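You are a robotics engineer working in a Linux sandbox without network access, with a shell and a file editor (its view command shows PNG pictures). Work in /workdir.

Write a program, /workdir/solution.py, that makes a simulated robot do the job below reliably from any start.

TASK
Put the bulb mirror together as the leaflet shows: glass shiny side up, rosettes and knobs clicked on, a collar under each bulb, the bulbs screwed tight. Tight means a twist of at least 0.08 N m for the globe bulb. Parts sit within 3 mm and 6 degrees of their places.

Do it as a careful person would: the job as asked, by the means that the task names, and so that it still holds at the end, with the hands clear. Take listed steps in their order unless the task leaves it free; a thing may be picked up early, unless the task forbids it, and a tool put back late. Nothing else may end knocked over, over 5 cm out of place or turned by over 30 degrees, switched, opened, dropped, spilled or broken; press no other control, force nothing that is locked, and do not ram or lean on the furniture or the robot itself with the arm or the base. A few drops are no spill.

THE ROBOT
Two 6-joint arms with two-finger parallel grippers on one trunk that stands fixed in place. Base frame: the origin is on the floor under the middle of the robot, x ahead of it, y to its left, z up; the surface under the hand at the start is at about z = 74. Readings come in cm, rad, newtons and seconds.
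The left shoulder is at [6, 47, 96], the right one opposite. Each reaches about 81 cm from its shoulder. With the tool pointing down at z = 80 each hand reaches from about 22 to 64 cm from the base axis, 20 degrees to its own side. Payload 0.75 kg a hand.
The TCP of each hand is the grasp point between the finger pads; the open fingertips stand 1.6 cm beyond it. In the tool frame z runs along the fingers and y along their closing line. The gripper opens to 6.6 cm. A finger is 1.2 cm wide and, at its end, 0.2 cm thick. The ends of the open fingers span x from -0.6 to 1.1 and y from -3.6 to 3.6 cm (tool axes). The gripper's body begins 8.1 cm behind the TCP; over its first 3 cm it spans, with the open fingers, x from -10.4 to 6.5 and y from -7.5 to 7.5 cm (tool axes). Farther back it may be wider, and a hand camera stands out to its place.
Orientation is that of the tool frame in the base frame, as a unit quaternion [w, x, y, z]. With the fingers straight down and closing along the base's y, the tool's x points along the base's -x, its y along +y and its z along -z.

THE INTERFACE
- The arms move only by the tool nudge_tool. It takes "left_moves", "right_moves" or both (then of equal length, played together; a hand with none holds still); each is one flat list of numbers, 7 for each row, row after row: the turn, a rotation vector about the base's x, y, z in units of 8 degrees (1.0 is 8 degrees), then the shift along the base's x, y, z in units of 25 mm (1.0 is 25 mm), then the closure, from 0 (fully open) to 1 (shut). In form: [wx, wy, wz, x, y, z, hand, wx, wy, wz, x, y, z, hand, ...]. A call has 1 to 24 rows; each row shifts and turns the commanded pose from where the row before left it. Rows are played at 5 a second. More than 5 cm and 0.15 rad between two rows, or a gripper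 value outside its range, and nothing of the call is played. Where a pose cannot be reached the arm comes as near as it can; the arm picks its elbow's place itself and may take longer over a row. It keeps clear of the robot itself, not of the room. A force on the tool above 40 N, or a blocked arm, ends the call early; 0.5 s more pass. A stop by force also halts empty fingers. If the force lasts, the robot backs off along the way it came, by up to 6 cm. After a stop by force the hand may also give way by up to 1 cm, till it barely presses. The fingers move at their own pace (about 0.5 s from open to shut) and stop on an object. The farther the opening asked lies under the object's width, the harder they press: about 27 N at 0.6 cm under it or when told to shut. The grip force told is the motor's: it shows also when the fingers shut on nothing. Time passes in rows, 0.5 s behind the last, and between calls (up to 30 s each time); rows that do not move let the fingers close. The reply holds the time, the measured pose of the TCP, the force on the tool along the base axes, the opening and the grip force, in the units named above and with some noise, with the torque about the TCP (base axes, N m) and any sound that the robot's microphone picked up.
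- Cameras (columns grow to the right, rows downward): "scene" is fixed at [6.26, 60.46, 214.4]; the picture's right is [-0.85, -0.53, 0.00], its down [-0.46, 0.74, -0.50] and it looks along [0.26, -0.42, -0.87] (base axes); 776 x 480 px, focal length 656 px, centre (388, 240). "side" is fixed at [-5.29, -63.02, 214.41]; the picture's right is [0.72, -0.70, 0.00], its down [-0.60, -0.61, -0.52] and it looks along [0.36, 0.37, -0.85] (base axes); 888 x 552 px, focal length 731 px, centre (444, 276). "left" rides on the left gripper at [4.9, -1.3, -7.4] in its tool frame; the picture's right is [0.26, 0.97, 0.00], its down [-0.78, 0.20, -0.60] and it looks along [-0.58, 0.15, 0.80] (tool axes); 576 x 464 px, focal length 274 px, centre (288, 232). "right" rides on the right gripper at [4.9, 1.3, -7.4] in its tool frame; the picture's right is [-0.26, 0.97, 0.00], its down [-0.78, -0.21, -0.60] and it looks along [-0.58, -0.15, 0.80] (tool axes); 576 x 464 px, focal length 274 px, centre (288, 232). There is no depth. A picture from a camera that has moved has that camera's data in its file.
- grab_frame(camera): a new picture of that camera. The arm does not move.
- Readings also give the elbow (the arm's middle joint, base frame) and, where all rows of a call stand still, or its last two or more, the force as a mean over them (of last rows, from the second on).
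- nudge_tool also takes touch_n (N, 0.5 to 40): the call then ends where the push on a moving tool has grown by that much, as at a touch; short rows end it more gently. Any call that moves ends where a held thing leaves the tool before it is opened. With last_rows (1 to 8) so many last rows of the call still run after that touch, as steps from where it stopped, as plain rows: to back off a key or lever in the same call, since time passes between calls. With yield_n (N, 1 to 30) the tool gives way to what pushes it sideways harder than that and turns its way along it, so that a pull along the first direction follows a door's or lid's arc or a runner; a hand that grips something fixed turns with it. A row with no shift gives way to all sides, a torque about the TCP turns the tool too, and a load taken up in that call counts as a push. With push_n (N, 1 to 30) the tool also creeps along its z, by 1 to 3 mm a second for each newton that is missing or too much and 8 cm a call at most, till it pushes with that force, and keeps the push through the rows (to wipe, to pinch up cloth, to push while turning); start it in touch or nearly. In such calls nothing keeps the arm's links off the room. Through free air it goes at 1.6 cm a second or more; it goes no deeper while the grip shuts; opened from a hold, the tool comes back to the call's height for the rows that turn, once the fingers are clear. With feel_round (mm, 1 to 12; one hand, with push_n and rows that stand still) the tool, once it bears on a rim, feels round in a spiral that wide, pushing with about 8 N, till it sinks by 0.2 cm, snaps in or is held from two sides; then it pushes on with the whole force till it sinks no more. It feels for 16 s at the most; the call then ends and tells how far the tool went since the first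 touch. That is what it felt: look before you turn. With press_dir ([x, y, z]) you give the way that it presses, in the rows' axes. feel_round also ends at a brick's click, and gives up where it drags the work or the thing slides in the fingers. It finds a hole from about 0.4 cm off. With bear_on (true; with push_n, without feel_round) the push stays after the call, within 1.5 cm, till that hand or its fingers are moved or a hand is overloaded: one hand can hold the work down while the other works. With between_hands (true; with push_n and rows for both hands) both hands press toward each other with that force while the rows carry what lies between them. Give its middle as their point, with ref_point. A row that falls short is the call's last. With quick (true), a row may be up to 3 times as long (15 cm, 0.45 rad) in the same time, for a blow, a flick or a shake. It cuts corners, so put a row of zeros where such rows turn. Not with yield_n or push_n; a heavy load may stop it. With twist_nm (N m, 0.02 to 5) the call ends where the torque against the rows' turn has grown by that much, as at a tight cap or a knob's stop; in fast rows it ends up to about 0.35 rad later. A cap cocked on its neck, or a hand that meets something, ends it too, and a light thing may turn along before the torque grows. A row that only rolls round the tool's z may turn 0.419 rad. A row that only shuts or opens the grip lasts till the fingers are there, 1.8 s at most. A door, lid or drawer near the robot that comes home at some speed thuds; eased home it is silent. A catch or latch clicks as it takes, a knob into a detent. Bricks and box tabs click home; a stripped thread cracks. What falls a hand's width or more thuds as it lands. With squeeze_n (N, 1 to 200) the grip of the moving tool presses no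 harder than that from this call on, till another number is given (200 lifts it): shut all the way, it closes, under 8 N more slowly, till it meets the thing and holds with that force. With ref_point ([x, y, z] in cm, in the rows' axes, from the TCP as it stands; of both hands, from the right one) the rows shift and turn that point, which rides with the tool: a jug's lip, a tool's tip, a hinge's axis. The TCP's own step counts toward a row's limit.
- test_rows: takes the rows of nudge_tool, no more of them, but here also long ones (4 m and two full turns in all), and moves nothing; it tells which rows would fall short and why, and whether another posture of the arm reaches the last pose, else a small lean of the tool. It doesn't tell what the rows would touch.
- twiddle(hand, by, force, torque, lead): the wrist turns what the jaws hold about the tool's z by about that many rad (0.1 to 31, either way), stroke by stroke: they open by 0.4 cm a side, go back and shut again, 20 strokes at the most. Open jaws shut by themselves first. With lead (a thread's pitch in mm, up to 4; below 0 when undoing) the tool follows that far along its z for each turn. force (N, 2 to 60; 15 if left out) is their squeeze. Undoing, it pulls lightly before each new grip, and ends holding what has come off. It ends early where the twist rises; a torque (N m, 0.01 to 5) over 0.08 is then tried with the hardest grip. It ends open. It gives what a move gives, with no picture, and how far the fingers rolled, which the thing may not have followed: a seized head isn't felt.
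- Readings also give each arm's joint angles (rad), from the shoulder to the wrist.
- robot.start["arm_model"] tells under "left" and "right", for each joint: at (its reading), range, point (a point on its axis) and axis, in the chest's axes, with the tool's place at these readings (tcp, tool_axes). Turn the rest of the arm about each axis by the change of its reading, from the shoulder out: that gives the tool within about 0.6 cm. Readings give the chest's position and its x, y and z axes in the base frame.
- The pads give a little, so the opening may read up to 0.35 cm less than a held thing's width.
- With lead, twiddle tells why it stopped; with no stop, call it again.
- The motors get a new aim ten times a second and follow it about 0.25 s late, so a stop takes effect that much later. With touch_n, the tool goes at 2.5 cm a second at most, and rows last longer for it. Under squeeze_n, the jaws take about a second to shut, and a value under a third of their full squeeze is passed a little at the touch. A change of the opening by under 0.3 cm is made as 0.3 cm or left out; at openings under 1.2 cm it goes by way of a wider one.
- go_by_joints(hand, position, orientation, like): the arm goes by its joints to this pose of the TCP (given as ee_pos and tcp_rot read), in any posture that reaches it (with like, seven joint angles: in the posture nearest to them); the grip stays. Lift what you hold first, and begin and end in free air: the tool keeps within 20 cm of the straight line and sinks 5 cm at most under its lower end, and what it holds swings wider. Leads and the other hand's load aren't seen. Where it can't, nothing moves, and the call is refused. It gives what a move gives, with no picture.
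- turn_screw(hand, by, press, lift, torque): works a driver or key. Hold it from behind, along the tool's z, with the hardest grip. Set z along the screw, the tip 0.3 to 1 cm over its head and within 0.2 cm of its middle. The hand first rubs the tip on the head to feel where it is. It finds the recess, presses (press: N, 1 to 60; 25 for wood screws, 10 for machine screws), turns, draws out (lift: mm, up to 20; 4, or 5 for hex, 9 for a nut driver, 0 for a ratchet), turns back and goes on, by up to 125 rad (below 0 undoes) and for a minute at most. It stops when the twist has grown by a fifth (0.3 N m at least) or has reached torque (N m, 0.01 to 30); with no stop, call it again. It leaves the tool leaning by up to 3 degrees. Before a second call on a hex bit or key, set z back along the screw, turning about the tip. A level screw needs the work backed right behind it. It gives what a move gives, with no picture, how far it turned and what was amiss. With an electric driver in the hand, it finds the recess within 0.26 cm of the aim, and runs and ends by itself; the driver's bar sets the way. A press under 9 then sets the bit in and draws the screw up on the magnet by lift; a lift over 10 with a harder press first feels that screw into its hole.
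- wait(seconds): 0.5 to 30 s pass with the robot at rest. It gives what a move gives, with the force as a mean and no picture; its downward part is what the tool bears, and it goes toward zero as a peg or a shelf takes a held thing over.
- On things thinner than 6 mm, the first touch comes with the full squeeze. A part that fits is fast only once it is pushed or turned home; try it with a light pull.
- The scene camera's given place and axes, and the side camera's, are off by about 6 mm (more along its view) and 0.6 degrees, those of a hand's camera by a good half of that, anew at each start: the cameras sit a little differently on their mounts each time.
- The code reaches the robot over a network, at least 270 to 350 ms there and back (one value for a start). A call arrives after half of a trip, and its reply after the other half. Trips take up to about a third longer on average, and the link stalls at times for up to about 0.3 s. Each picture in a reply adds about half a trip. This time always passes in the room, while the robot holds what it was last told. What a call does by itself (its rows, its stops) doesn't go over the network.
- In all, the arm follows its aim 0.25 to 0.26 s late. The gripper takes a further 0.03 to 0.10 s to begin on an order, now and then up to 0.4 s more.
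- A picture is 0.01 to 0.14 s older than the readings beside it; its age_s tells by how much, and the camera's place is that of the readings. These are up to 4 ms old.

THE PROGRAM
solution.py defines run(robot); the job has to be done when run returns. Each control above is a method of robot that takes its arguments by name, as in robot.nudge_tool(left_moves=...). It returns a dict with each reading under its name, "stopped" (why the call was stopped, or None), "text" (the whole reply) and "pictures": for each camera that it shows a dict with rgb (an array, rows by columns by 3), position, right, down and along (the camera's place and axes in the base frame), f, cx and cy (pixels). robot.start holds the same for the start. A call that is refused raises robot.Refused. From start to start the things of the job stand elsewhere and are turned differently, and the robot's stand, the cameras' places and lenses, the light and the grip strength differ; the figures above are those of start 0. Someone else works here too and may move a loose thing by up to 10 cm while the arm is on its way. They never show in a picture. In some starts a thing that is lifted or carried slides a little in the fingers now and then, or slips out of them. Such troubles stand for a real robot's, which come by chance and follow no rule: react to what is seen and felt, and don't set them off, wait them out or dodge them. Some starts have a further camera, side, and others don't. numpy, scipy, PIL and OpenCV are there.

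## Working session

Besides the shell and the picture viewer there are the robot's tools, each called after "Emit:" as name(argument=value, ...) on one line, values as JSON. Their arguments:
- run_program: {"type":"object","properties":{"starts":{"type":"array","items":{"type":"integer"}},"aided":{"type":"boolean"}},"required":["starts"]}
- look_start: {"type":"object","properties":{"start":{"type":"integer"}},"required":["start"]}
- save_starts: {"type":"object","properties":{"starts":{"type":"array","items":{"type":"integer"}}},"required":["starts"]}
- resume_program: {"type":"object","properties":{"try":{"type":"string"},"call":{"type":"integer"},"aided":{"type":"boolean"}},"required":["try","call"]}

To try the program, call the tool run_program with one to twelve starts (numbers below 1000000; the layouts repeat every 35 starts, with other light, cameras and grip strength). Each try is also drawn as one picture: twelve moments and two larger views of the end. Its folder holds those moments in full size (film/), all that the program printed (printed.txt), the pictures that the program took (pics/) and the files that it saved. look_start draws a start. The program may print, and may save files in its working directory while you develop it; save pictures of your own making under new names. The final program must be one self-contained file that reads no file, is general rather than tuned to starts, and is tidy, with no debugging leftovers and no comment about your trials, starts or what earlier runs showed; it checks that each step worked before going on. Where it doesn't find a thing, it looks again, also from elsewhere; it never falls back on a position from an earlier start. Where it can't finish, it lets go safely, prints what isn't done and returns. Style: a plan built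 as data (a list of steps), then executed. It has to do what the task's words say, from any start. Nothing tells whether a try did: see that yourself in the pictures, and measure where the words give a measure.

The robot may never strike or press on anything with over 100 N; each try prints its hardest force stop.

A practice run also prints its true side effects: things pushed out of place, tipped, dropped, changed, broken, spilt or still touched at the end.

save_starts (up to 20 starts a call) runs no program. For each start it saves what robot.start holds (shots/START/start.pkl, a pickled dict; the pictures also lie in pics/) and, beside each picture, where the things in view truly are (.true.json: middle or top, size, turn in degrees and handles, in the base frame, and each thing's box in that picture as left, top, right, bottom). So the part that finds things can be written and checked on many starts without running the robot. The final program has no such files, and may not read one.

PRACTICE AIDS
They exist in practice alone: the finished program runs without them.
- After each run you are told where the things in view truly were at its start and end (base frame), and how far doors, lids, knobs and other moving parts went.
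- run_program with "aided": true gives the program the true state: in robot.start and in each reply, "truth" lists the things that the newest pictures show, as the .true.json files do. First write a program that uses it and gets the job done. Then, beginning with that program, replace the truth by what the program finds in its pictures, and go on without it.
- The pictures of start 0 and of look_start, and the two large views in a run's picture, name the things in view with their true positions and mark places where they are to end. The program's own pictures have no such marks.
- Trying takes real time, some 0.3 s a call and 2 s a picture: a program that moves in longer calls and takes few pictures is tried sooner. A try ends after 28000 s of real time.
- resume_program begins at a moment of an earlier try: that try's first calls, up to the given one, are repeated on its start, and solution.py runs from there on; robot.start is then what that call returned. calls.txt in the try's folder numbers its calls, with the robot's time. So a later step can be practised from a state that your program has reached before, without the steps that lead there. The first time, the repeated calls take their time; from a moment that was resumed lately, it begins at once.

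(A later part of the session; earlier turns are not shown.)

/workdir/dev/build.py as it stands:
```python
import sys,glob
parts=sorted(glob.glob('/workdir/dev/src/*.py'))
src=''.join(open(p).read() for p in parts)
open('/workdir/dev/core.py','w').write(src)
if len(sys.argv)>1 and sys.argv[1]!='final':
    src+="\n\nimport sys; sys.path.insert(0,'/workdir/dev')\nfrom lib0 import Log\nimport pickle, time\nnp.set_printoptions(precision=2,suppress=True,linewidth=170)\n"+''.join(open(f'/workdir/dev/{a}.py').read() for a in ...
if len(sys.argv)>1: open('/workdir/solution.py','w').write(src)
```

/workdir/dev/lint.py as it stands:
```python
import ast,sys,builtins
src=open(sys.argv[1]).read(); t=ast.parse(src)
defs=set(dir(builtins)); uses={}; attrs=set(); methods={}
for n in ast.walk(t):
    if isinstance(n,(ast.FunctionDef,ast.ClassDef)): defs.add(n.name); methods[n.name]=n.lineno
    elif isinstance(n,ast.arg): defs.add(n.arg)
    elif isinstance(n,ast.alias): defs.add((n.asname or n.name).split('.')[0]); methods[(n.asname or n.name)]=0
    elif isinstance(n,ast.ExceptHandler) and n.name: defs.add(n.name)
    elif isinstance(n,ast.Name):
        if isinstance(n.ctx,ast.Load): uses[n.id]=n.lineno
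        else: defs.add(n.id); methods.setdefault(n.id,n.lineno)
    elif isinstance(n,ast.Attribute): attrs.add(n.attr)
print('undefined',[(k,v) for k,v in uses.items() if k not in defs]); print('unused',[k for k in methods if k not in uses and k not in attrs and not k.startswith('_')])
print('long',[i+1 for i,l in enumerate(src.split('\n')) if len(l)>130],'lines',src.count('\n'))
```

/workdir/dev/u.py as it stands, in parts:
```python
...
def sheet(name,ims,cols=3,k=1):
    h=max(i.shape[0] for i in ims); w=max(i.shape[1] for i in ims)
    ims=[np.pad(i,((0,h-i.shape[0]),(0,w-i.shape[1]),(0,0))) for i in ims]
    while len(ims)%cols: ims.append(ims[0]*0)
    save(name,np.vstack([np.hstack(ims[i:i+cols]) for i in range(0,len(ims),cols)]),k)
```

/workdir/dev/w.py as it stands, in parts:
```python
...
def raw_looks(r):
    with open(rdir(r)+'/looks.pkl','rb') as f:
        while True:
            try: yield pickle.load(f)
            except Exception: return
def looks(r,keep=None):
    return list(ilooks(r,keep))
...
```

Emit:
run_program(starts=[105,106,107,109,110,112,121,122,128,131,136,134], aided=true)

```text
start 105: the program ran to its end; ended at 2559 s after 1112 calls; force stops 0; side effects: none; picture: runs/043_start105/film.png
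truly, at the start (base frame, cm): bulb mirror frame middle [45.3, -5.1, 76.8], turned -90.0 degrees; square looking glass middle [51.3, 26.0, 76.8], turned -91.0 degrees; bulb collar middle [37.4, -28.8, 75.9], turned -65.0 degrees; bulb collar middle [40.8, -37.5, 75.9], turned -90.0 degrees; bulb collar middle [42.6, -44.1, 75.9], turned -21.0 degrees; bulb collar middle [28.5, -28.8, 75.6], turned 130.0 degrees; bulb collar middle [29.6, -37.5, 75.9], turned 6.0 degrees; bulb collar middle [32.3, -45.0, 75.9], turned 160.0 degrees; globe bulb middle [52.5, -30.1, 76.5], turned -165.0 degrees; globe bulb middle [64.8, -34.5, 75.7], turned -179.0 degrees; globe bulb middle [62.6, -48.1, 76.0], turned 160.0 degrees; globe bulb middle [46.4, -27.2, 76.2], turned -97.0 degrees; globe bulb middle [49.8, -37.5, 78.6], turned -90.0 degrees; globe bulb middle [49.8, -44.1, 78.6], turned -90.0 degrees; corner rosette middle [35.3, 35.7, 75.5], turned -166.0 degrees; corner rosette middle [33.8, 28.3, 75.5], turned -169.0 degrees
truly, at the end (base frame, cm): bulb mirror frame middle [45.2, -5.1, 76.8], turned -90.0 degrees; square looking glass middle [47.7, -5.1, 78.6], turned -90.0 degrees; bulb collar middle [56.2, 9.7, 78.3], turned -8.0 degrees; bulb collar middle [47.7, 9.6, 78.3], turned -20.0 degrees; bulb collar middle [56.3, -19.8, 78.3], turned 20.0 degrees; bulb collar middle [39.3, -19.9, 78.3], turned 171.0 degrees; bulb collar middle [39.2, 9.7, 78.3], turned 146.0 degrees; bulb collar middle [47.8, -19.8, 78.3], turned -170.0 degrees; globe bulb middle [39.2, 9.7, 81.3], turned -170.0 degrees; globe bulb middle [47.8, -19.9, 81.3], turned 145.0 degrees; globe bulb middle [47.7, 9.7, 81.3], turned 175.0 degrees; globe bulb middle [39.3, -19.9, 81.3], turned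 147.0 degrees; globe bulb middle [56.2, 9.8, 81.3], turned -72.0 degrees; globe bulb middle [56.3, -19.8, 81.3], turned -88.0 degrees; corner rosette middle [37.7, -15.2, 79.5], turned -105.0 degrees; corner rosette middle [37.6, 5.0, 79.5], turned 101.0 degrees
@1112 left [] cpu 158

start 106: the program ran to its end; ended at 2452 s after 1067 calls; force stops 0; side effects: none; picture: runs/043_start106/film.png
truly, at the start (base frame, cm): bulb mirror frame middle [43.0, -4.7, 76.8], turned -89.0 degrees; square looking glass middle [50.5, 26.3, 76.8], turned -90.0 degrees; bulb collar middle [40.8, -30.9, 75.9], turned -90.0 degrees; bulb collar middle [42.3, -38.3, 75.9], turned 90.0 degrees; bulb collar middle [37.9, -45.6, 75.9], turned -157.0 degrees; bulb collar middle [33.8, -30.9, 75.9], turned -90.0 degrees; bulb collar middle [33.8, -37.5, 75.9], turned -90.0 degrees; bulb collar middle [29.1, -44.8, 75.8], turned 43.0 degrees; globe bulb middle [67.2, -32.0, 75.7], turned -107.0 degrees; globe bulb middle [58.5, -40.1, 77.2], turned -54.0 degrees; globe bulb middle [58.0, -51.6, 75.7], turned -134.0 degrees; globe bulb middle [49.8, -30.9, 78.6], turned -90.0 degrees; globe bulb middle [49.8, -37.5, 78.6], turned -90.0 degrees; globe bulb middle [54.0, -51.5, 75.7], turned -163.0 degrees; corner rosette middle [35.9, 35.7, 75.5], turned -66.0 degrees; corner rosette middle [37.4, 28.9, 75.5], turned -90.0 degrees
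truly, at the end (base frame, cm): bulb mirror frame middle [43.0, -4.7, 76.8], turned -89.0 degrees; square looking glass middle [45.4, -4.7, 78.6], turned -89.0 degrees; bulb collar middle [54.3, -19.4, 78.3], turned -91.0 degrees; bulb collar middle [53.7, 10.2, 78.3], turned 147.0 degrees; bulb collar middle [45.2, 10.1, 78.3], turned 170.0 degrees; bulb collar middle [45.7, -19.5, 78.3], turned -79.0 degrees; bulb collar middle [36.7, 10.0, 78.3], turned 129.0 degrees; bulb collar middle [37.2, -19.7, 78.3], turned 80.0 degrees; globe bulb middle [45.2, 10.1, 81.3], turned -78.0 degrees; globe bulb middle [45.7, -19.5, 81.3], turned -173.0 degrees; globe bulb middle [36.7, 10.0, 81.3], turned -85.0 degrees; globe bulb middle [54.2, -19.4, 81.3], turned -1.0 degrees; globe bulb middle [53.7, 10.2, 81.3], turned -150.0 degrees; globe bulb middle [37.2, -19.6, 81.3], turned -88.0 degrees; corner rosette middle [35.6, -14.9, 79.5], turned 4.0 degrees; corner rosette middle [35.2, 5.2, 79.5], turned -160.0 degrees
@1067 left [] cpu 142

start 107: the program ran to its end; ended at 2492 s after 1132 calls; force stops 0; side effects: none; picture: runs/043_start107/film.png
truly, at the start (base frame, cm): bulb mirror frame middle [40.0, 4.3, 76.8], turned -90.0 degrees; square looking glass middle [45.5, 36.3, 76.8], turned -90.0 degrees; bulb collar middle [35.8, -20.9, 75.9], turned -90.0 degrees; bulb collar middle [35.8, -27.5, 75.9], turned -90.0 degrees; bulb collar middle [37.1, -38.7, 75.6], turned -104.0 degrees; bulb collar middle [28.8, -20.9, 75.9], turned -90.0 degrees; bulb collar middle [28.8, -27.5, 75.9], turned -90.0 degrees; bulb collar middle [28.8, -34.1, 75.9], turned -90.0 degrees; globe bulb middle [63.0, -23.5, 75.7], turned -65.0 degrees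; globe bulb middle [52.1, -30.5, 76.6], turned -23.0 degrees; globe bulb middle [52.8, -41.0, 75.7], turned 173.0 degrees; globe bulb middle [44.8, -20.9, 78.6], turned -90.0 degrees; globe bulb middle [44.8, -27.5, 78.6], turned -90.0 degrees; globe bulb middle [45.3, -37.8, 76.6], turned -65.0 degrees; corner rosette middle [28.9, 45.4, 75.5], turned -139.0 degrees; corner rosette middle [32.4, 38.9, 75.5], turned -90.0 degrees
truly, at the end (base frame, cm): bulb mirror frame middle [39.8, 4.4, 76.8], turned -91.0 degrees; square looking glass middle [42.4, 4.5, 78.6], turned -91.0 degrees; bulb collar middle [50.7, -10.5, 78.3], turned -81.0 degrees; bulb collar middle [42.4, 19.3, 78.3], turned -50.0 degrees; bulb collar middle [33.9, 19.4, 78.3], turned -44.0 degrees; bulb collar middle [51.0, 19.1, 78.3], turned -72.0 degrees; bulb collar middle [42.2, -10.4, 78.3], turned -81.0 degrees; bulb collar middle [33.7, -10.3, 78.3], turned -39.0 degrees; globe bulb middle [42.5, 19.2, 81.3], turned -86.0 degrees; globe bulb middle [34.0, 19.3, 81.3], turned -129.0 degrees; globe bulb middle [33.7, -10.3, 81.3], turned -1.0 degrees; globe bulb middle [51.0, 19.1, 81.3], turned 101.0 degrees; globe bulb middle [50.7, -10.5, 81.3], turned 20.0 degrees; globe bulb middle [42.2, -10.4, 81.3], turned -162.0 degrees; corner rosette middle [32.2, -5.6, 79.5], turned -90.0 degrees; corner rosette middle [32.4, 14.6, 79.5], turned -130.0 degrees
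@158 set the rosette at (-7.6, 10.1): the rosette is no longer where it was
@1071 sits_in no
@1132 left [] cpu 162

start 109: the program ran to its end; ended at 2374 s after 1028 calls; force stops 0; side effects: none; picture: runs/043_start109/film.png
truly, at the start (base frame, cm): bulb mirror frame middle [44.7, 0.4, 76.8], turned -92.0 degrees; square looking glass middle [51.4, 31.7, 76.8], turned -92.0 degrees; bulb collar middle [40.8, -25.9, 75.9], turned -90.0 degrees; bulb collar middle [43.5, -32.4, 75.9], turned -88.0 degrees; bulb collar middle [38.5, -41.3, 75.9], turned 13.0 degrees; bulb collar middle [30.7, -26.1, 75.9], turned 1.0 degrees; bulb collar middle [35.1, -33.0, 75.9], turned 173.0 degrees; bulb collar middle [29.7, -42.8, 75.6], turned -133.0 degrees; globe bulb middle [62.2, -22.9, 76.2], turned -1.0 degrees; globe bulb middle [73.3, -29.1, 75.7], turned -177.0 degrees; globe bulb middle [64.0, -44.8, 75.7], turned -140.0 degrees; globe bulb middle [49.8, -25.9, 78.6], turned -90.0 degrees; globe bulb middle [49.8, -32.5, 78.6], turned -90.0 degrees; globe bulb middle [47.4, -52.9, 75.7], turned 55.0 degrees; corner rosette middle [38.7, 40.2, 75.5], turned -92.0 degrees; corner rosette middle [38.4, 34.9, 75.5], turned -92.0 degrees
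truly, at the end (base frame, cm): bulb mirror frame middle [44.7, 0.4, 76.8], turned -92.0 degrees; square looking glass middle [47.3, 0.4, 78.6], turned -92.0 degrees; bulb collar middle [55.2, -14.7, 78.3], turned -50.0 degrees; bulb collar middle [47.7, 15.1, 78.3], turned -17.0 degrees; bulb collar middle [56.2, 14.9, 78.3], turned 71.0 degrees; bulb collar middle [39.1, 15.4, 78.3], turned 11.0 degrees; bulb collar middle [46.8, -14.4, 78.3], turned -168.0 degrees; bulb collar middle [38.2, -14.1, 78.3], turned -54.0 degrees; globe bulb middle [46.7, -14.5, 81.3], turned 139.0 degrees; globe bulb middle [38.2, -14.2, 81.3], turned 26.0 degrees; globe bulb middle [39.1, 15.4, 81.3], turned -110.0 degrees; globe bulb middle [56.1, 14.9, 81.3], turned 90.0 degrees; globe bulb middle [47.6, 15.1, 81.3], turned 9.0 degrees; globe bulb middle [55.2, -14.7, 81.3], turned -138.0 degrees; corner rosette middle [37.4, 10.7, 79.5], turned 161.0 degrees; corner rosette middle [56.9, -10.1, 79.5], turned -153.0 degrees
@1028 left [] cpu 136

start 110: the program ran to its end; ended at 2230 s after 1004 calls; force stops 0; side effects: none; picture: runs/043_start110/film.png
truly, at the start (base frame, cm): bulb mirror frame middle [47.8, 3.7, 76.8], turned -88.0 degrees; square looking glass middle [51.0, 37.2, 76.8], turned -87.0 degrees; bulb collar middle [39.4, -19.0, 75.9], turned -78.0 degrees; bulb collar middle [42.7, -26.7, 75.9], turned 70.0 degrees; bulb collar middle [40.8, -34.1, 75.9], turned -90.0 degrees; bulb collar middle [32.0, -19.5, 75.9], turned 46.0 degrees; bulb collar middle [28.8, -26.5, 75.7], turned -16.0 degrees; bulb collar middle [33.8, -34.1, 75.9], turned -90.0 degrees; globe bulb middle [68.3, -20.5, 75.7], turned 9.0 degrees; globe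 bulb middle [65.6, -35.4, 75.7], turned -73.0 degrees; globe bulb middle [56.8, -34.1, 78.6], turned -90.0 degrees; globe bulb middle [49.8, -20.9, 78.6], turned -90.0 degrees; globe bulb middle [49.8, -27.5, 78.6], turned -90.0 degrees; globe bulb middle [49.8, -34.1, 78.6], turned -90.0 degrees; corner rosette middle [37.5, 44.4, 75.5], turned -87.0 degrees; corner rosette middle [36.6, 39.7, 75.5], turned 113.0 degrees
truly, at the end (base frame, cm): bulb mirror frame middle [47.5, 3.5, 76.8], turned -87.0 degrees; square looking glass middle [50.1, 3.6, 78.6], turned -87.0 degrees; bulb collar middle [57.6, 18.9, 78.3], turned -67.0 degrees; bulb collar middle [59.4, -10.6, 78.3], turned 132.0 degrees; bulb collar middle [50.9, -11.0, 78.3], turned -99.0 degrees; bulb collar middle [49.2, 18.4, 78.3], turned 141.0 degrees; bulb collar middle [42.4, -11.5, 78.3], turned 7.0 degrees; bulb collar middle [40.8, 17.9, 78.3], turned 31.0 degrees; globe bulb middle [42.4, -11.6, 81.3], turned -64.0 degrees; globe bulb middle [40.7, 18.0, 81.3], turned -129.0 degrees; globe bulb middle [50.9, -11.1, 81.3], turned -14.0 degrees; globe bulb middle [57.6, 19.0, 81.3], turned 21.0 degrees; globe bulb middle [59.4, -10.6, 81.3], turned -27.0 degrees; globe bulb middle [49.2, 18.5, 81.3], turned -19.0 degrees; corner rosette middle [39.4, 13.2, 79.5], turned -146.0 degrees; corner rosette middle [40.6, -7.0, 79.5], turned 154.0 degrees
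@792 sits_in no
@1004 left [] cpu 132

start 112: the program ran to its end; ended at 2388 s after 1079 calls; force stops 0; side effects: none; picture: runs/043_start112/film.png
truly, at the start (base frame, cm): bulb mirror frame middle [47.6, 14.0, 76.8], turned -93.0 degrees; square looking glass middle [50.5, 46.3, 76.8], turned -90.0 degrees; bulb collar middle [40.5, -9.5, 75.9], turned 93.0 degrees; bulb collar middle [38.6, -17.5, 75.9], turned -87.0 degrees; bulb collar middle [39.0, -24.1, 75.9], turned -87.0 degrees; bulb collar middle [30.0, -10.0, 75.9], turned 35.0 degrees; bulb collar middle [31.7, -18.0, 75.9], turned -87.0 degrees; bulb collar middle [32.1, -24.5, 75.9], turned -87.0 degrees; globe bulb middle [54.2, -10.0, 78.6], turned -87.0 degrees; globe bulb middle [63.3, -12.5, 75.7], turned -142.0 degrees; globe bulb middle [60.6, -31.5, 75.7], turned 58.0 degrees; globe bulb middle [47.2, -10.4, 78.6], turned -87.0 degrees; globe bulb middle [47.6, -17.0, 78.6], turned -87.0 degrees; globe bulb middle [48.0, -23.6, 78.6], turned -87.0 degrees; corner rosette middle [34.4, 55.1, 75.5], turned -157.0 degrees; corner rosette middle [33.5, 48.6, 75.5], turned 81.0 degrees
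truly, at the end (base frame, cm): bulb mirror frame middle [47.6, 14.0, 76.8], turned -93.0 degrees; square looking glass middle [50.2, 13.8, 78.6], turned -93.0 degrees; bulb collar middle [57.7, -1.5, 78.3], turned 123.0 degrees; bulb collar middle [49.3, -1.0, 78.3], turned -46.0 degrees; bulb collar middle [40.7, -0.5, 78.3], turned -57.0 degrees; bulb collar middle [59.5, 28.1, 78.3], turned 55.0 degrees; bulb collar middle [51.0, 28.6, 78.3], turned -130.0 degrees; bulb collar middle [42.6, 29.1, 78.3], turned -76.0 degrees; globe bulb middle [57.7, -1.5, 81.3], turned -56.0 degrees; globe bulb middle [42.5, 29.1, 81.3], turned 152.0 degrees; globe bulb middle [40.7, -0.5, 81.3], turned 153.0 degrees; globe bulb middle [59.5, 28.1, 81.3], turned -148.0 degrees; globe bulb middle [51.0, 28.6, 81.3], turned -16.0 degrees; globe bulb middle [49.2, -1.0, 81.3], turned -108.0 degrees; corner rosette middle [39.5, 4.3, 79.5], turned 47.0 degrees; corner rosette middle [60.8, 23.3, 79.5], turned -63.0 degrees
@181 set the rosette at (-7.6, -10.1): the rosette is no longer where it was
@1079 left [] cpu 145

start 121: the program ran to its end; ended at 2429 s after 1085 calls; force stops 0; side effects: none; picture: runs/043_start121/film.png
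truly, at the start (base frame, cm): bulb mirror frame middle [50.2, 0.9, 76.8], turned -91.0 degrees; square looking glass middle [55.5, 31.3, 76.8], turned -90.0 degrees; bulb collar middle [45.8, -25.9, 75.9], turned -90.0 degrees; bulb collar middle [45.8, -32.5, 75.9], turned -90.0 degrees; bulb collar middle [40.1, -33.0, 75.9], turned 82.0 degrees; bulb collar middle [36.9, -24.0, 75.9], turned -31.0 degrees; bulb collar middle [33.2, -32.0, 75.6], turned 148.0 degrees; bulb collar middle [35.0, -39.3, 75.9], turned 159.0 degrees; globe bulb middle [71.5, -25.9, 75.7], turned 86.0 degrees; globe bulb middle [73.9, -39.8, 75.7], turned 51.0 degrees; globe bulb middle [59.4, -47.6, 75.7], turned -126.0 degrees; globe bulb middle [53.3, -20.3, 75.7], turned 102.0 degrees; globe bulb middle [54.8, -32.5, 78.6], turned -90.0 degrees; globe bulb middle [51.7, -38.2, 76.5], turned 72.0 degrees; corner rosette middle [42.4, 39.2, 75.5], turned -90.0 degrees; corner rosette middle [42.4, 33.9, 75.5], turned -90.0 degrees
truly, at the end (base frame, cm): bulb mirror frame middle [49.9, 1.0, 76.8], turned -92.0 degrees; square looking glass middle [52.5, 0.9, 78.6], turned -92.0 degrees; bulb collar middle [61.5, 15.3, 78.3], turned -66.0 degrees; bulb collar middle [60.3, -14.2, 78.3], turned -21.0 degrees; bulb collar middle [51.9, -13.8, 78.3], turned 141.0 degrees; bulb collar middle [53.0, 15.7, 78.3], turned 8.0 degrees; bulb collar middle [44.6, 16.0, 78.3], turned 41.0 degrees; bulb collar middle [43.4, -13.4, 78.3], turned -103.0 degrees; globe bulb middle [51.8, -13.9, 81.3], turned -97.0 degrees; globe bulb middle [44.6, 16.1, 81.3], turned 159.0 degrees; globe bulb middle [53.1, 15.7, 81.3], turned -66.0 degrees; globe bulb middle [43.3, -13.5, 81.3], turned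 162.0 degrees; globe bulb middle [61.6, 15.3, 81.3], turned -82.0 degrees; globe bulb middle [60.3, -14.2, 81.3], turned -125.0 degrees; corner rosette middle [41.9, -8.7, 79.5], turned 128.0 degrees; corner rosette middle [42.8, 11.4, 79.5], turned -108.0 degrees
@205 set the rosette at (-7.6, 10.1): the rosette is no longer where it was
@1085 left [] cpu 156

start 122: the program ran to its end; ended at 2585 s after 1104 calls; force stops 0; side effects: none; picture: runs/043_start122/film.png
truly, at the start (base frame, cm): bulb mirror frame middle [42.4, -2.5, 76.8], turned -90.0 degrees; square looking glass middle [50.5, 31.3, 76.8], turned -90.0 degrees; bulb collar middle [40.8, -25.9, 75.9], turned -90.0 degrees; bulb collar middle [40.8, -32.5, 75.9], turned -90.0 degrees; bulb collar middle [40.8, -39.1, 75.9], turned -90.0 degrees; bulb collar middle [30.2, -26.0, 75.9], turned 170.0 degrees; bulb collar middle [33.3, -35.1, 75.9], turned -49.0 degrees; bulb collar middle [34.7, -43.4, 75.7], turned 5.0 degrees; globe bulb middle [66.1, -31.3, 75.7], turned 118.0 degrees; globe bulb middle [56.8, -32.5, 78.6], turned -90.0 degrees; globe bulb middle [66.8, -23.8, 75.7], turned 19.0 degrees; globe bulb middle [49.8, -25.9, 78.6], turned -90.0 degrees; globe bulb middle [49.8, -32.5, 78.6], turned -90.0 degrees; globe bulb middle [46.7, -44.0, 76.0], turned -160.0 degrees; corner rosette middle [32.9, 40.7, 75.5], turned -68.0 degrees; corner rosette middle [37.4, 34.0, 75.5], turned -90.0 degrees
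truly, at the end (base frame, cm): bulb mirror frame middle [42.4, -2.5, 76.8], turned -90.0 degrees; square looking glass middle [44.9, -2.5, 78.6], turned -90.0 degrees; bulb collar middle [53.4, 12.2, 78.3], turned -40.0 degrees; bulb collar middle [53.4, -17.4, 78.3], turned -69.0 degrees; bulb collar middle [45.0, 12.2, 78.3], turned -20.0 degrees; bulb collar middle [44.9, -17.3, 78.3], turned 171.0 degrees; bulb collar middle [36.3, -17.3, 78.3], turned 0.0 degrees; bulb collar middle [36.5, 12.2, 78.3], turned 155.0 degrees; globe bulb middle [36.5, 12.3, 81.3], turned -155.0 degrees; globe bulb middle [53.5, 12.2, 81.3], turned 160.0 degrees; globe bulb middle [36.3, -17.3, 81.3], turned 170.0 degrees; globe bulb middle [53.3, -17.4, 81.3], turned -1.0 degrees; globe bulb middle [45.0, 12.2, 81.3], turned -180.0 degrees; globe bulb middle [44.8, -17.4, 81.3], turned -139.0 degrees; corner rosette middle [34.8, -12.6, 79.5], turned 12.0 degrees; corner rosette middle [54.9, -12.7, 79.5], turned -80.0 degrees
@912 set the bulb at (-6.0, -14.8): no bulb is within reach
@1104 left [] cpu 170

start 128: the program ran to its end; ended at 2443 s after 1118 calls; force stops 0; side effects: none; picture: runs/043_start128/film.png
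truly, at the start (base frame, cm): bulb mirror frame middle [41.2, 9.5, 76.8], turned -94.0 degrees; square looking glass middle [50.5, 41.3, 76.8], turned -90.0 degrees; bulb collar middle [43.3, -13.7, 75.9], turned 78.0 degrees; bulb collar middle [35.3, -15.2, 75.9], turned 82.0 degrees; bulb collar middle [40.8, -29.1, 75.9], turned -90.0 degrees; bulb collar middle [28.6, -14.6, 75.7], turned -104.0 degrees; bulb collar middle [33.8, -22.5, 75.9], turned -90.0 degrees; bulb collar middle [30.2, -29.8, 75.9], turned 93.0 degrees; globe bulb middle [56.8, -15.9, 78.6], turned -90.0 degrees; globe bulb middle [66.0, -15.5, 75.7], turned 43.0 degrees; globe bulb middle [65.6, -34.3, 75.7], turned 101.0 degrees; globe bulb middle [49.8, -15.9, 78.6], turned -90.0 degrees; globe bulb middle [49.8, -22.5, 78.6], turned -90.0 degrees; globe bulb middle [56.1, -36.4, 75.7], turned 172.0 degrees; corner rosette middle [32.1, 48.8, 75.5], turned -99.0 degrees; corner rosette middle [37.1, 51.0, 75.5], turned -116.0 degrees
truly, at the end (base frame, cm): bulb mirror frame middle [41.2, 9.6, 76.8], turned -94.0 degrees; square looking glass middle [43.8, 9.3, 78.6], turned -94.0 degrees; bulb collar middle [51.2, -5.9, 78.3], turned 88.0 degrees; bulb collar middle [34.1, -4.9, 78.3], turned 149.0 degrees; bulb collar middle [44.7, 24.2, 78.3], turned -29.0 degrees; bulb collar middle [53.1, 23.6, 78.3], turned -54.0 degrees; bulb collar middle [42.7, -5.3, 78.3], turned -81.0 degrees; bulb collar middle [36.2, 24.7, 78.3], turned 95.0 degrees; globe bulb middle [53.1, 23.6, 81.3], turned 90.0 degrees; globe bulb middle [34.2, -4.8, 81.3], turned 134.0 degrees; globe bulb middle [42.7, -5.4, 81.3], turned 34.0 degrees; globe bulb middle [51.2, -5.9, 81.3], turned -62.0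 degrees; globe bulb middle [44.7, 24.2, 81.3], turned -116.0 degrees; globe bulb middle [36.2, 24.7, 81.3], turned -81.0 degrees; corner rosette middle [33.0, 0.0, 79.5], turned 91.0 degrees; corner rosette middle [54.4, 18.8, 79.5], turned -75.0 degrees
@245 set the collar at (2.5, 14.8): the fingers did not close on the collar
@944 set the bulb at (-6.0, -14.8): the bulb is no longer where it was
@1118 left [] cpu 174

start 131: the program ran to its end; ended at 2446 s after 1099 calls; force stops 0; side effects: none; picture: runs/043_start131/film.png
truly, at the start (base frame, cm): bulb mirror frame middle [46.4, 3.7, 76.8], turned -95.0 degrees; square looking glass middle [57.0, 36.3, 76.8], turned -90.0 degrees; bulb collar middle [45.8, -20.9, 75.9], turned -90.0 degrees; bulb collar middle [45.8, -27.5, 75.9], turned -90.0 degrees; bulb collar middle [45.8, -34.1, 75.9], turned -90.0 degrees; bulb collar middle [38.8, -20.9, 75.9], turned -90.0 degrees; bulb collar middle [40.0, -27.8, 75.9], turned 99.0 degrees; bulb collar middle [35.8, -38.4, 75.7], turned -85.0 degrees; globe bulb middle [75.6, -32.9, 75.7], turned -18.0 degrees; globe bulb middle [70.9, -21.3, 75.7], turned 115.0 degrees; globe bulb middle [62.7, -38.8, 76.0], turned 25.0 degrees; globe bulb middle [54.8, -20.9, 78.6], turned -90.0 degrees; globe bulb middle [54.8, -27.5, 78.6], turned -90.0 degrees; globe bulb middle [55.2, -44.5, 75.7], turned -174.0 degrees; corner rosette middle [43.9, 44.2, 75.5], turned -90.0 degrees; corner rosette middle [38.1, 40.3, 75.5], turned 173.0 degrees
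truly, at the end (base frame, cm): bulb mirror frame middle [45.9, 4.0, 76.8], turned -96.0 degrees; square looking glass middle [48.5, 3.7, 78.6], turned -96.0 degrees; bulb collar middle [58.6, 17.4, 78.3], turned -32.0 degrees; bulb collar middle [55.2, -11.9, 78.3], turned -42.0 degrees; bulb collar middle [41.7, 19.3, 78.3], turned -93.0 degrees; bulb collar middle [50.1, 18.4, 78.3], turned -71.0 degrees; bulb collar middle [46.7, -11.0, 78.3], turned 106.0 degrees; bulb collar middle [38.4, -10.0, 78.3], turned -15.0 degrees; globe bulb middle [50.1, 18.4, 81.3], turned -153.0 degrees; globe bulb middle [38.3, -10.1, 81.3], turned 102.0 degrees; globe bulb middle [46.8, -11.0, 81.3], turned 41.0 degrees; globe bulb middle [55.2, -12.0, 81.3], turned -31.0 degrees; globe bulb middle [58.5, 17.4, 81.3], turned -91.0 degrees; globe bulb middle [41.6, 19.3, 81.3], turned 91.0 degrees; corner rosette middle [57.3, -7.5, 79.5], turned -132.0 degrees; corner rosette middle [37.3, -5.2, 79.5], turned -159.0 degrees
@1099 left [] cpu 176

start 136: the program ran to its end; ended at 2429 s after 1055 calls; force stops 0; side effects: none; picture: runs/043_start136/film.png
truly, at the start (base frame, cm): bulb mirror frame middle [46.9, -4.8, 76.8], turned -89.0 degrees; square looking glass middle [51.4, 26.5, 76.8], turned -89.0 degrees; bulb collar middle [40.8, -29.7, 75.9], turned -67.0 degrees; bulb collar middle [37.9, -38.0, 75.9], turned -95.0 degrees; bulb collar middle [36.5, -48.6, 75.7], turned 17.0 degrees; bulb collar middle [33.3, -28.1, 75.9], turned -168.0 degrees; bulb collar middle [31.0, -37.4, 75.9], turned -95.0 degrees; bulb collar middle [30.3, -43.9, 75.9], turned -95.0 degrees; globe bulb middle [64.3, -29.9, 75.7], turned 0.0 degrees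; globe bulb middle [53.9, -39.5, 78.6], turned -95.0 degrees; globe bulb middle [63.0, -43.2, 75.7], turned 177.0 degrees; globe bulb middle [47.5, -32.3, 78.6], turned -95.0 degrees; globe bulb middle [46.9, -38.9, 78.6], turned -95.0 degrees; globe bulb middle [47.7, -54.9, 75.7], turned 164.0 degrees; corner rosette middle [38.2, 34.2, 75.5], turned -89.0 degrees; corner rosette middle [38.3, 28.9, 75.5], turned -89.0 degrees
truly, at the end (base frame, cm): bulb mirror frame middle [46.8, -4.8, 76.8], turned -89.0 degrees; square looking glass middle [49.4, -4.8, 78.6], turned -89.0 degrees; bulb collar middle [49.4, -19.5, 78.3], turned -38.0 degrees; bulb collar middle [57.7, 10.1, 78.3], turned -42.0 degrees; bulb collar middle [58.0, -19.3, 78.3], turned 168.0 degrees; bulb collar middle [49.1, 10.0, 78.3], turned -129.0 degrees; bulb collar middle [41.1, -19.6, 78.3], turned -42.0 degrees; bulb collar middle [40.5, 10.0, 78.3], turned -175.0 degrees; globe bulb middle [40.6, 9.9, 81.3], turned -71.0 degrees; globe bulb middle [57.6, 10.2, 81.3], turned -167.0 degrees; globe bulb middle [41.0, -19.7, 81.3], turned 178.0 degrees; globe bulb middle [58.0, -19.4, 81.3], turned -102.0 degrees; globe bulb middle [49.1, 10.1, 81.3], turned 74.0 degrees; globe bulb middle [49.5, -19.5, 81.3], turned -54.0 degrees; corner rosette middle [39.4, -15.0, 79.5], turned -48.0 degrees; corner rosette middle [39.1, 5.2, 79.5], turned -159.0 degrees
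@1055 left [] cpu 132

start 134: the program ran to its end; ended at 2559 s after 1161 calls; force stops 0; side effects: none; picture: runs/043_start134/film.png
truly, at the start (base frame, cm): bulb mirror frame middle [54.9, 9.9, 76.8], turned -86.0 degrees; square looking glass middle [60.8, 41.7, 76.8], turned -91.0 degrees; bulb collar middle [52.4, -14.8, 75.9], turned 130.0 degrees; bulb collar middle [50.8, -22.5, 75.9], turned -90.0 degrees; bulb collar middle [52.7, -33.5, 75.6], turned 134.0 degrees; bulb collar middle [45.8, -13.9, 75.9], turned -99.0 degrees; bulb collar middle [41.6, -20.7, 75.9], turned -161.0 degrees; bulb collar middle [39.9, -30.1, 75.9], turned 41.0 degrees; globe bulb middle [66.8, -15.9, 78.6], turned -90.0 degrees; globe bulb middle [68.9, -35.2, 75.7], turned 4.0 degrees; globe bulb middle [77.1, -29.9, 75.7], turned -73.0 degrees; globe bulb middle [59.8, -15.9, 78.6], turned -90.0 degrees; globe bulb middle [59.8, -22.5, 78.6], turned -90.0 degrees; globe bulb middle [59.8, -29.1, 78.6], turned -90.0 degrees; corner rosette middle [47.8, 49.8, 75.5], turned -91.0 degrees; corner rosette middle [47.7, 44.5, 75.5], turned -91.0 degrees
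truly, at the end (base frame, cm): bulb mirror frame middle [51.7, 7.7, 76.8], turned -96.0 degrees; square looking glass middle [54.2, 7.5, 78.6], turned -97.0 degrees; bulb collar middle [44.2, -6.3, 78.3], turned 151.0 degrees; bulb collar middle [55.8, 22.1, 78.3], turned -80.0 degrees; bulb collar middle [47.4, 23.1, 78.3], turned 134.0 degrees; bulb collar middle [52.6, -7.2, 78.3], turned -101.0 degrees; bulb collar middle [61.1, -8.2, 78.3], turned -31.0 degrees; bulb collar middle [64.3, 21.2, 78.3], turned 80.0 degrees; globe bulb middle [44.1, -6.3, 81.3], turned -130.0 degrees; globe bulb middle [52.6, -7.3, 81.3], turned -147.0 degrees; globe bulb middle [47.4, 23.1, 81.3], turned -44.0 degrees; globe bulb middle [55.8, 22.2, 81.3], turned -29.0 degrees; globe bulb middle [61.0, -8.2, 81.3], turned -130.0 degrees; globe bulb middle [64.3, 21.2, 81.3], turned -30.0 degrees; corner rosette middle [43.1, -1.5, 79.5], turned 161.0 degrees; corner rosette middle [63.1, -3.7, 79.5], turned -141.0 degrees
@996 set the bulb at (-6.0, -14.8): no bulb is within reach
@1161 left [] cpu 170
```

```bash
cd /workdir/dev; sort -k2 -n /tmp/mem.log | tail -1; ls ../runs/043_start105/film | tail -4; python3 - <<'E'
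from w import *
import glob
ims=[]
for d in sorted(glob.glob('/workdir/runs/043_*')):
    r=os.path.basename(d); ns=[L['n'] for L in raw_looks(r)]; v=looks(r,[ns[-1]])[0]
    im=v.rgb.copy(); cv2.putText(im,r[9:],(5,22),0,.8,(255,0,0),2); ims.append(im)
sheet('a',ims,4,.7)
E
for x in 107:1071 110:792; do grep -B7 -A8 "sits_in no" ../runs/043_start${x%:*}/detail.txt | cut -c1-220; echo; done; for s in 122 134 128; do grep "found\|closer bulb\|search bulb" ../runs/043_start$s/detail.txt | cut -c1-330; echo; done
```

```text
07:12:57 2368 1616
08_1355s.png
09_1672s.png
10_2288s.png
11_2559s.png
  hop left [26.1 33.2 75.8] m0.81 lean -5 tw 0 open 4.0 -> goal cost 0.1 @1046
   m0.84   again [ 0.3 -0.9 -0.2] 0 
   load 0.74 [ 0.33 -0.01  1.26] lean -4 y 0  
   load 0.68 [ 0.32 -0.01  1.3 ] lean -3 y 0 reg 
   load 0.68 [ 0.32 -0.01  1.31] lean -3 y 0 reg 
   in h[ 1 -2 17]  d[0 2 8]  L[0 1 8]  L[0 1 8]  L[-2  4  3]  L[-2  4  3]  L[-2  4  2]  L[-2  4  2]  L[-2  4  2]  F 20.2 
   load 0.74 [0.28 0.01 1.2 ] lean -19 y 0 reg 
>>> sits_in no
   load 0.74 [0.27 0.01 1.2 ] lean -20 y 0 reg 
   load 0.88 [ 0.27 -0.    1.19] lean -21 y 1 reg 
   load 0.85 [ 0.27 -0.01  1.18] lean -21 y 1 reg 
   in h[ 2 -3 18]  d[ 1 -1  9]  L[ 0 -1  9]  L[ 0 -1  8]  L[ 0 -1  8]  L[ 0 -1  8]  L[ 0 -1  8]  d[ 2 -4 15]  h[ 2 -2 16]  d[0 2 7]  c[0 2 0]  L[ 0  1 -1]  L[ 0  1 -1]  L[ 0  1 -2]  L[ 0  1 -4]  F 21.2 snap
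  regs --+++++++ cpu 3
#35 call 1099 t 2439 set the orange knob at (-12.0, -4.5)
  hop left [26.1 39.5 75.8] m0.91 lean -10 tw 0 open 4.0 -> goal cost 0.1 @1099
   m0.96   again [ 0.5 -0.7 -0.4] 0 

  hop right [ 65.2 -34.6  76.7] t71 a107 m0.83 lean 56 tw 0 open 5.7 -> goal cost 3.9 @775
   m0.84   again [ 1.  -0.4  0.6] 0  truth[-4 -4  5] t71
   load 0.70 [0.24 0.07 0.37] lean 56 y -0   truth[-4 -3  2] t71
   load 0.68 [0.19 0.05 0.47] lean 58 y -1   truth[1 0 0] t2
   load 0.68 [0.18 0.04 0.47] lean 59 y -1   truth[ 1  0 -1] t1
   in h[ 1  1 14]  d[-1  0  6]  c[-2 -1  0]  F 5.6 
   load 0.61 [0.21 0.06 0.41] lean 60 y -1   truth[-1  0  0] t0
>>> sits_in no
   load 0.69 [0.19 0.04 0.45] lean 58 y -1   truth[-2 -3  0] t3
   load 0.68 [0.2  0.03 0.48] lean 58 y -2 reg  truth[ 1  0 -1] t1
   load 0.70 [0.25 0.04 0.42] lean 57 y -1 reg  truth[ 1 -1  0] t2
   in h[ 1  2 18]  d[0 0 7]  c[-1 -1  0]  F 2.9 
   load 0.61 [0.24 0.05 0.46] lean 56 y -2   truth[ 0  0 -1] t0
   at globe m0.63 [ 0.9  1.  -0.4] +
  regs ------+++-+ cpu 8
#30 call 812 t 1756 screw tight the bulb at (-6.0, 14.8)

  closer bulb [ 47.2 -45.4  76.3] t81 a-73 m0.77 -> [ 47.2 -45.4  76.6] t79 a-75 m0.78
  closer bulb [ 66.8 -32.5  76.3] t72 a-61 m0.71 -> [ 66.9 -32.6  76.3] t71 a-61 m0.78
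  closer bulb [ 49.8 -25.8  80.3] m0.70 -> [ 49.9 -25.8  80.3] m0.86
  closer bulb [ 56.8 -32.4  80.3] m0.66 -> [ 56.9 -32.4  80.3] m0.87
  closer bulb [ 40.3 -32.6  77.1] t71 a-0 m0.77 -> [ 40.1 -32.6  77.4] t70 a-2 m0.78
  closer bulb [ 40.2 -32.6  77.2] t71 a30 m0.77 -> [ 40.  -32.7  77.4] t70 a30 m0.78
  closer bulb [ 65.4 -24.3  76.3] t81 a-98 m0.54 -> [ 65.4 -24.2  76.4] t71 a-162 m0.88
  search bulb ['[ 65.4 -24.2  76.4] t71 a-162 m0.88']
  closer bulb [ 38.9 -34.3  77.2] t71 a-90 m0.77 -> [ 39.1 -33.2  77.3] t71 a-104 m0.78

  closer bulb [ 59.7 -28.6  80.3] m0.77 -> [ 59.6 -28.5  80.3] m0.82
  closer bulb [ 59.6 -15.4  80.3] m0.70 -> [ 59.5 -15.3  80.3] m0.78
  closer bulb [ 66.6 -15.4  80.3] m0.67 -> None
  closer bulb [ 48.8 -24.1  77.2] t71 a-90 m0.77 -> [ 48.6 -24.1  77.4] t71 a-90 m0.82
  closer bulb [ 47.8 -22.2  77.2] t71 a150 m0.77 -> [ 47.6 -22.2  77.4] t71 a150 m0.88
  closer bulb [ 66.7 -15.2  80.3] m0.65 -> [ 66.5 -15.3  80.3] m0.78
  search bulb ['[ 66.5 -15.3  80.3] m0.78']

  closer bulb [ 66.4 -33.1  76.3] t72 a34 m0.72 -> [ 66.2 -33.1  76.6] t69 a37 m0.78
  closer bulb [ 49.3 -15.6  80.3] m0.69 -> [ 49.3 -15.7  80.3] m0.88
  closer bulb [ 56.2 -15.7  80.3] m0.59 -> [ 56.3 -15.7  80.3] m0.83
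  closer bulb [ 64.  -16.3  76.6] t84 a-133 m0.51 -> [ 64.3 -16.5  76.5] t121 a55 m0.93
  closer bulb [ 39.7 -22.3  77.3] t71 a30 m0.77 -> [ 39.4 -22.6  77.4] t69 a31 m0.78
  closer bulb [ 39.6 -23.6  77.2] t71 a-30 m0.77 -> [ 38.9 -23.2  77.4] t70 a-32 m0.78
  search bulb ['[ 64.  -16.4  76.6] t70 a-138 m0.88']
```

View /workdir/v/a.png

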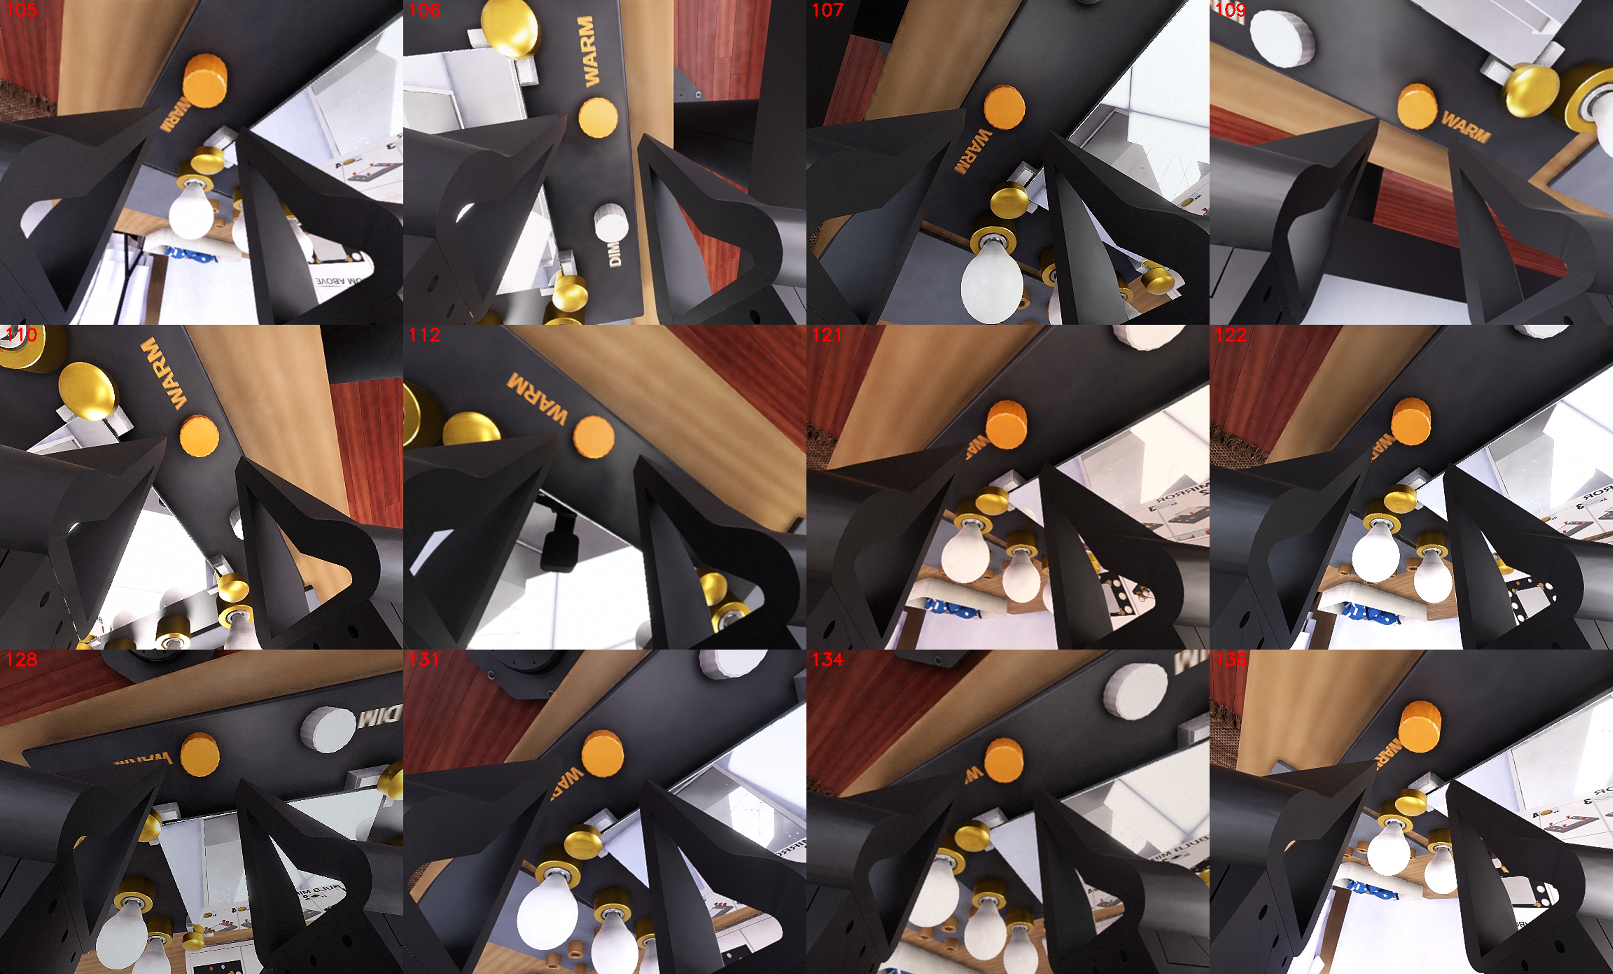

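```bash
cd /workdir/dev; python3 build.py; python3 lint.py core.py; wc -l core.py; awk 'length>130 {print FILENAME": "FNR": "length}' core.py; pgrep -af free
```

```text
undefined []
unused ['run']
long [1068, 1076, 1087, 1160, 1238, 1456, 1966, 2022, 2290, 2295] lines 2568
2568 core.py
core.py: 1068: 131
core.py: 1076: 132
core.py: 1087: 134
core.py: 1160: 140
core.py: 1238: 134
core.py: 1456: 131
core.py: 1966: 140
core.py: 2022: 132
core.py: 2290: 131
core.py: 2295: 141
6 [kworker/R-kvfree_rcu_reclaim]
38 [kworker/R-bpf_arena_free]
```

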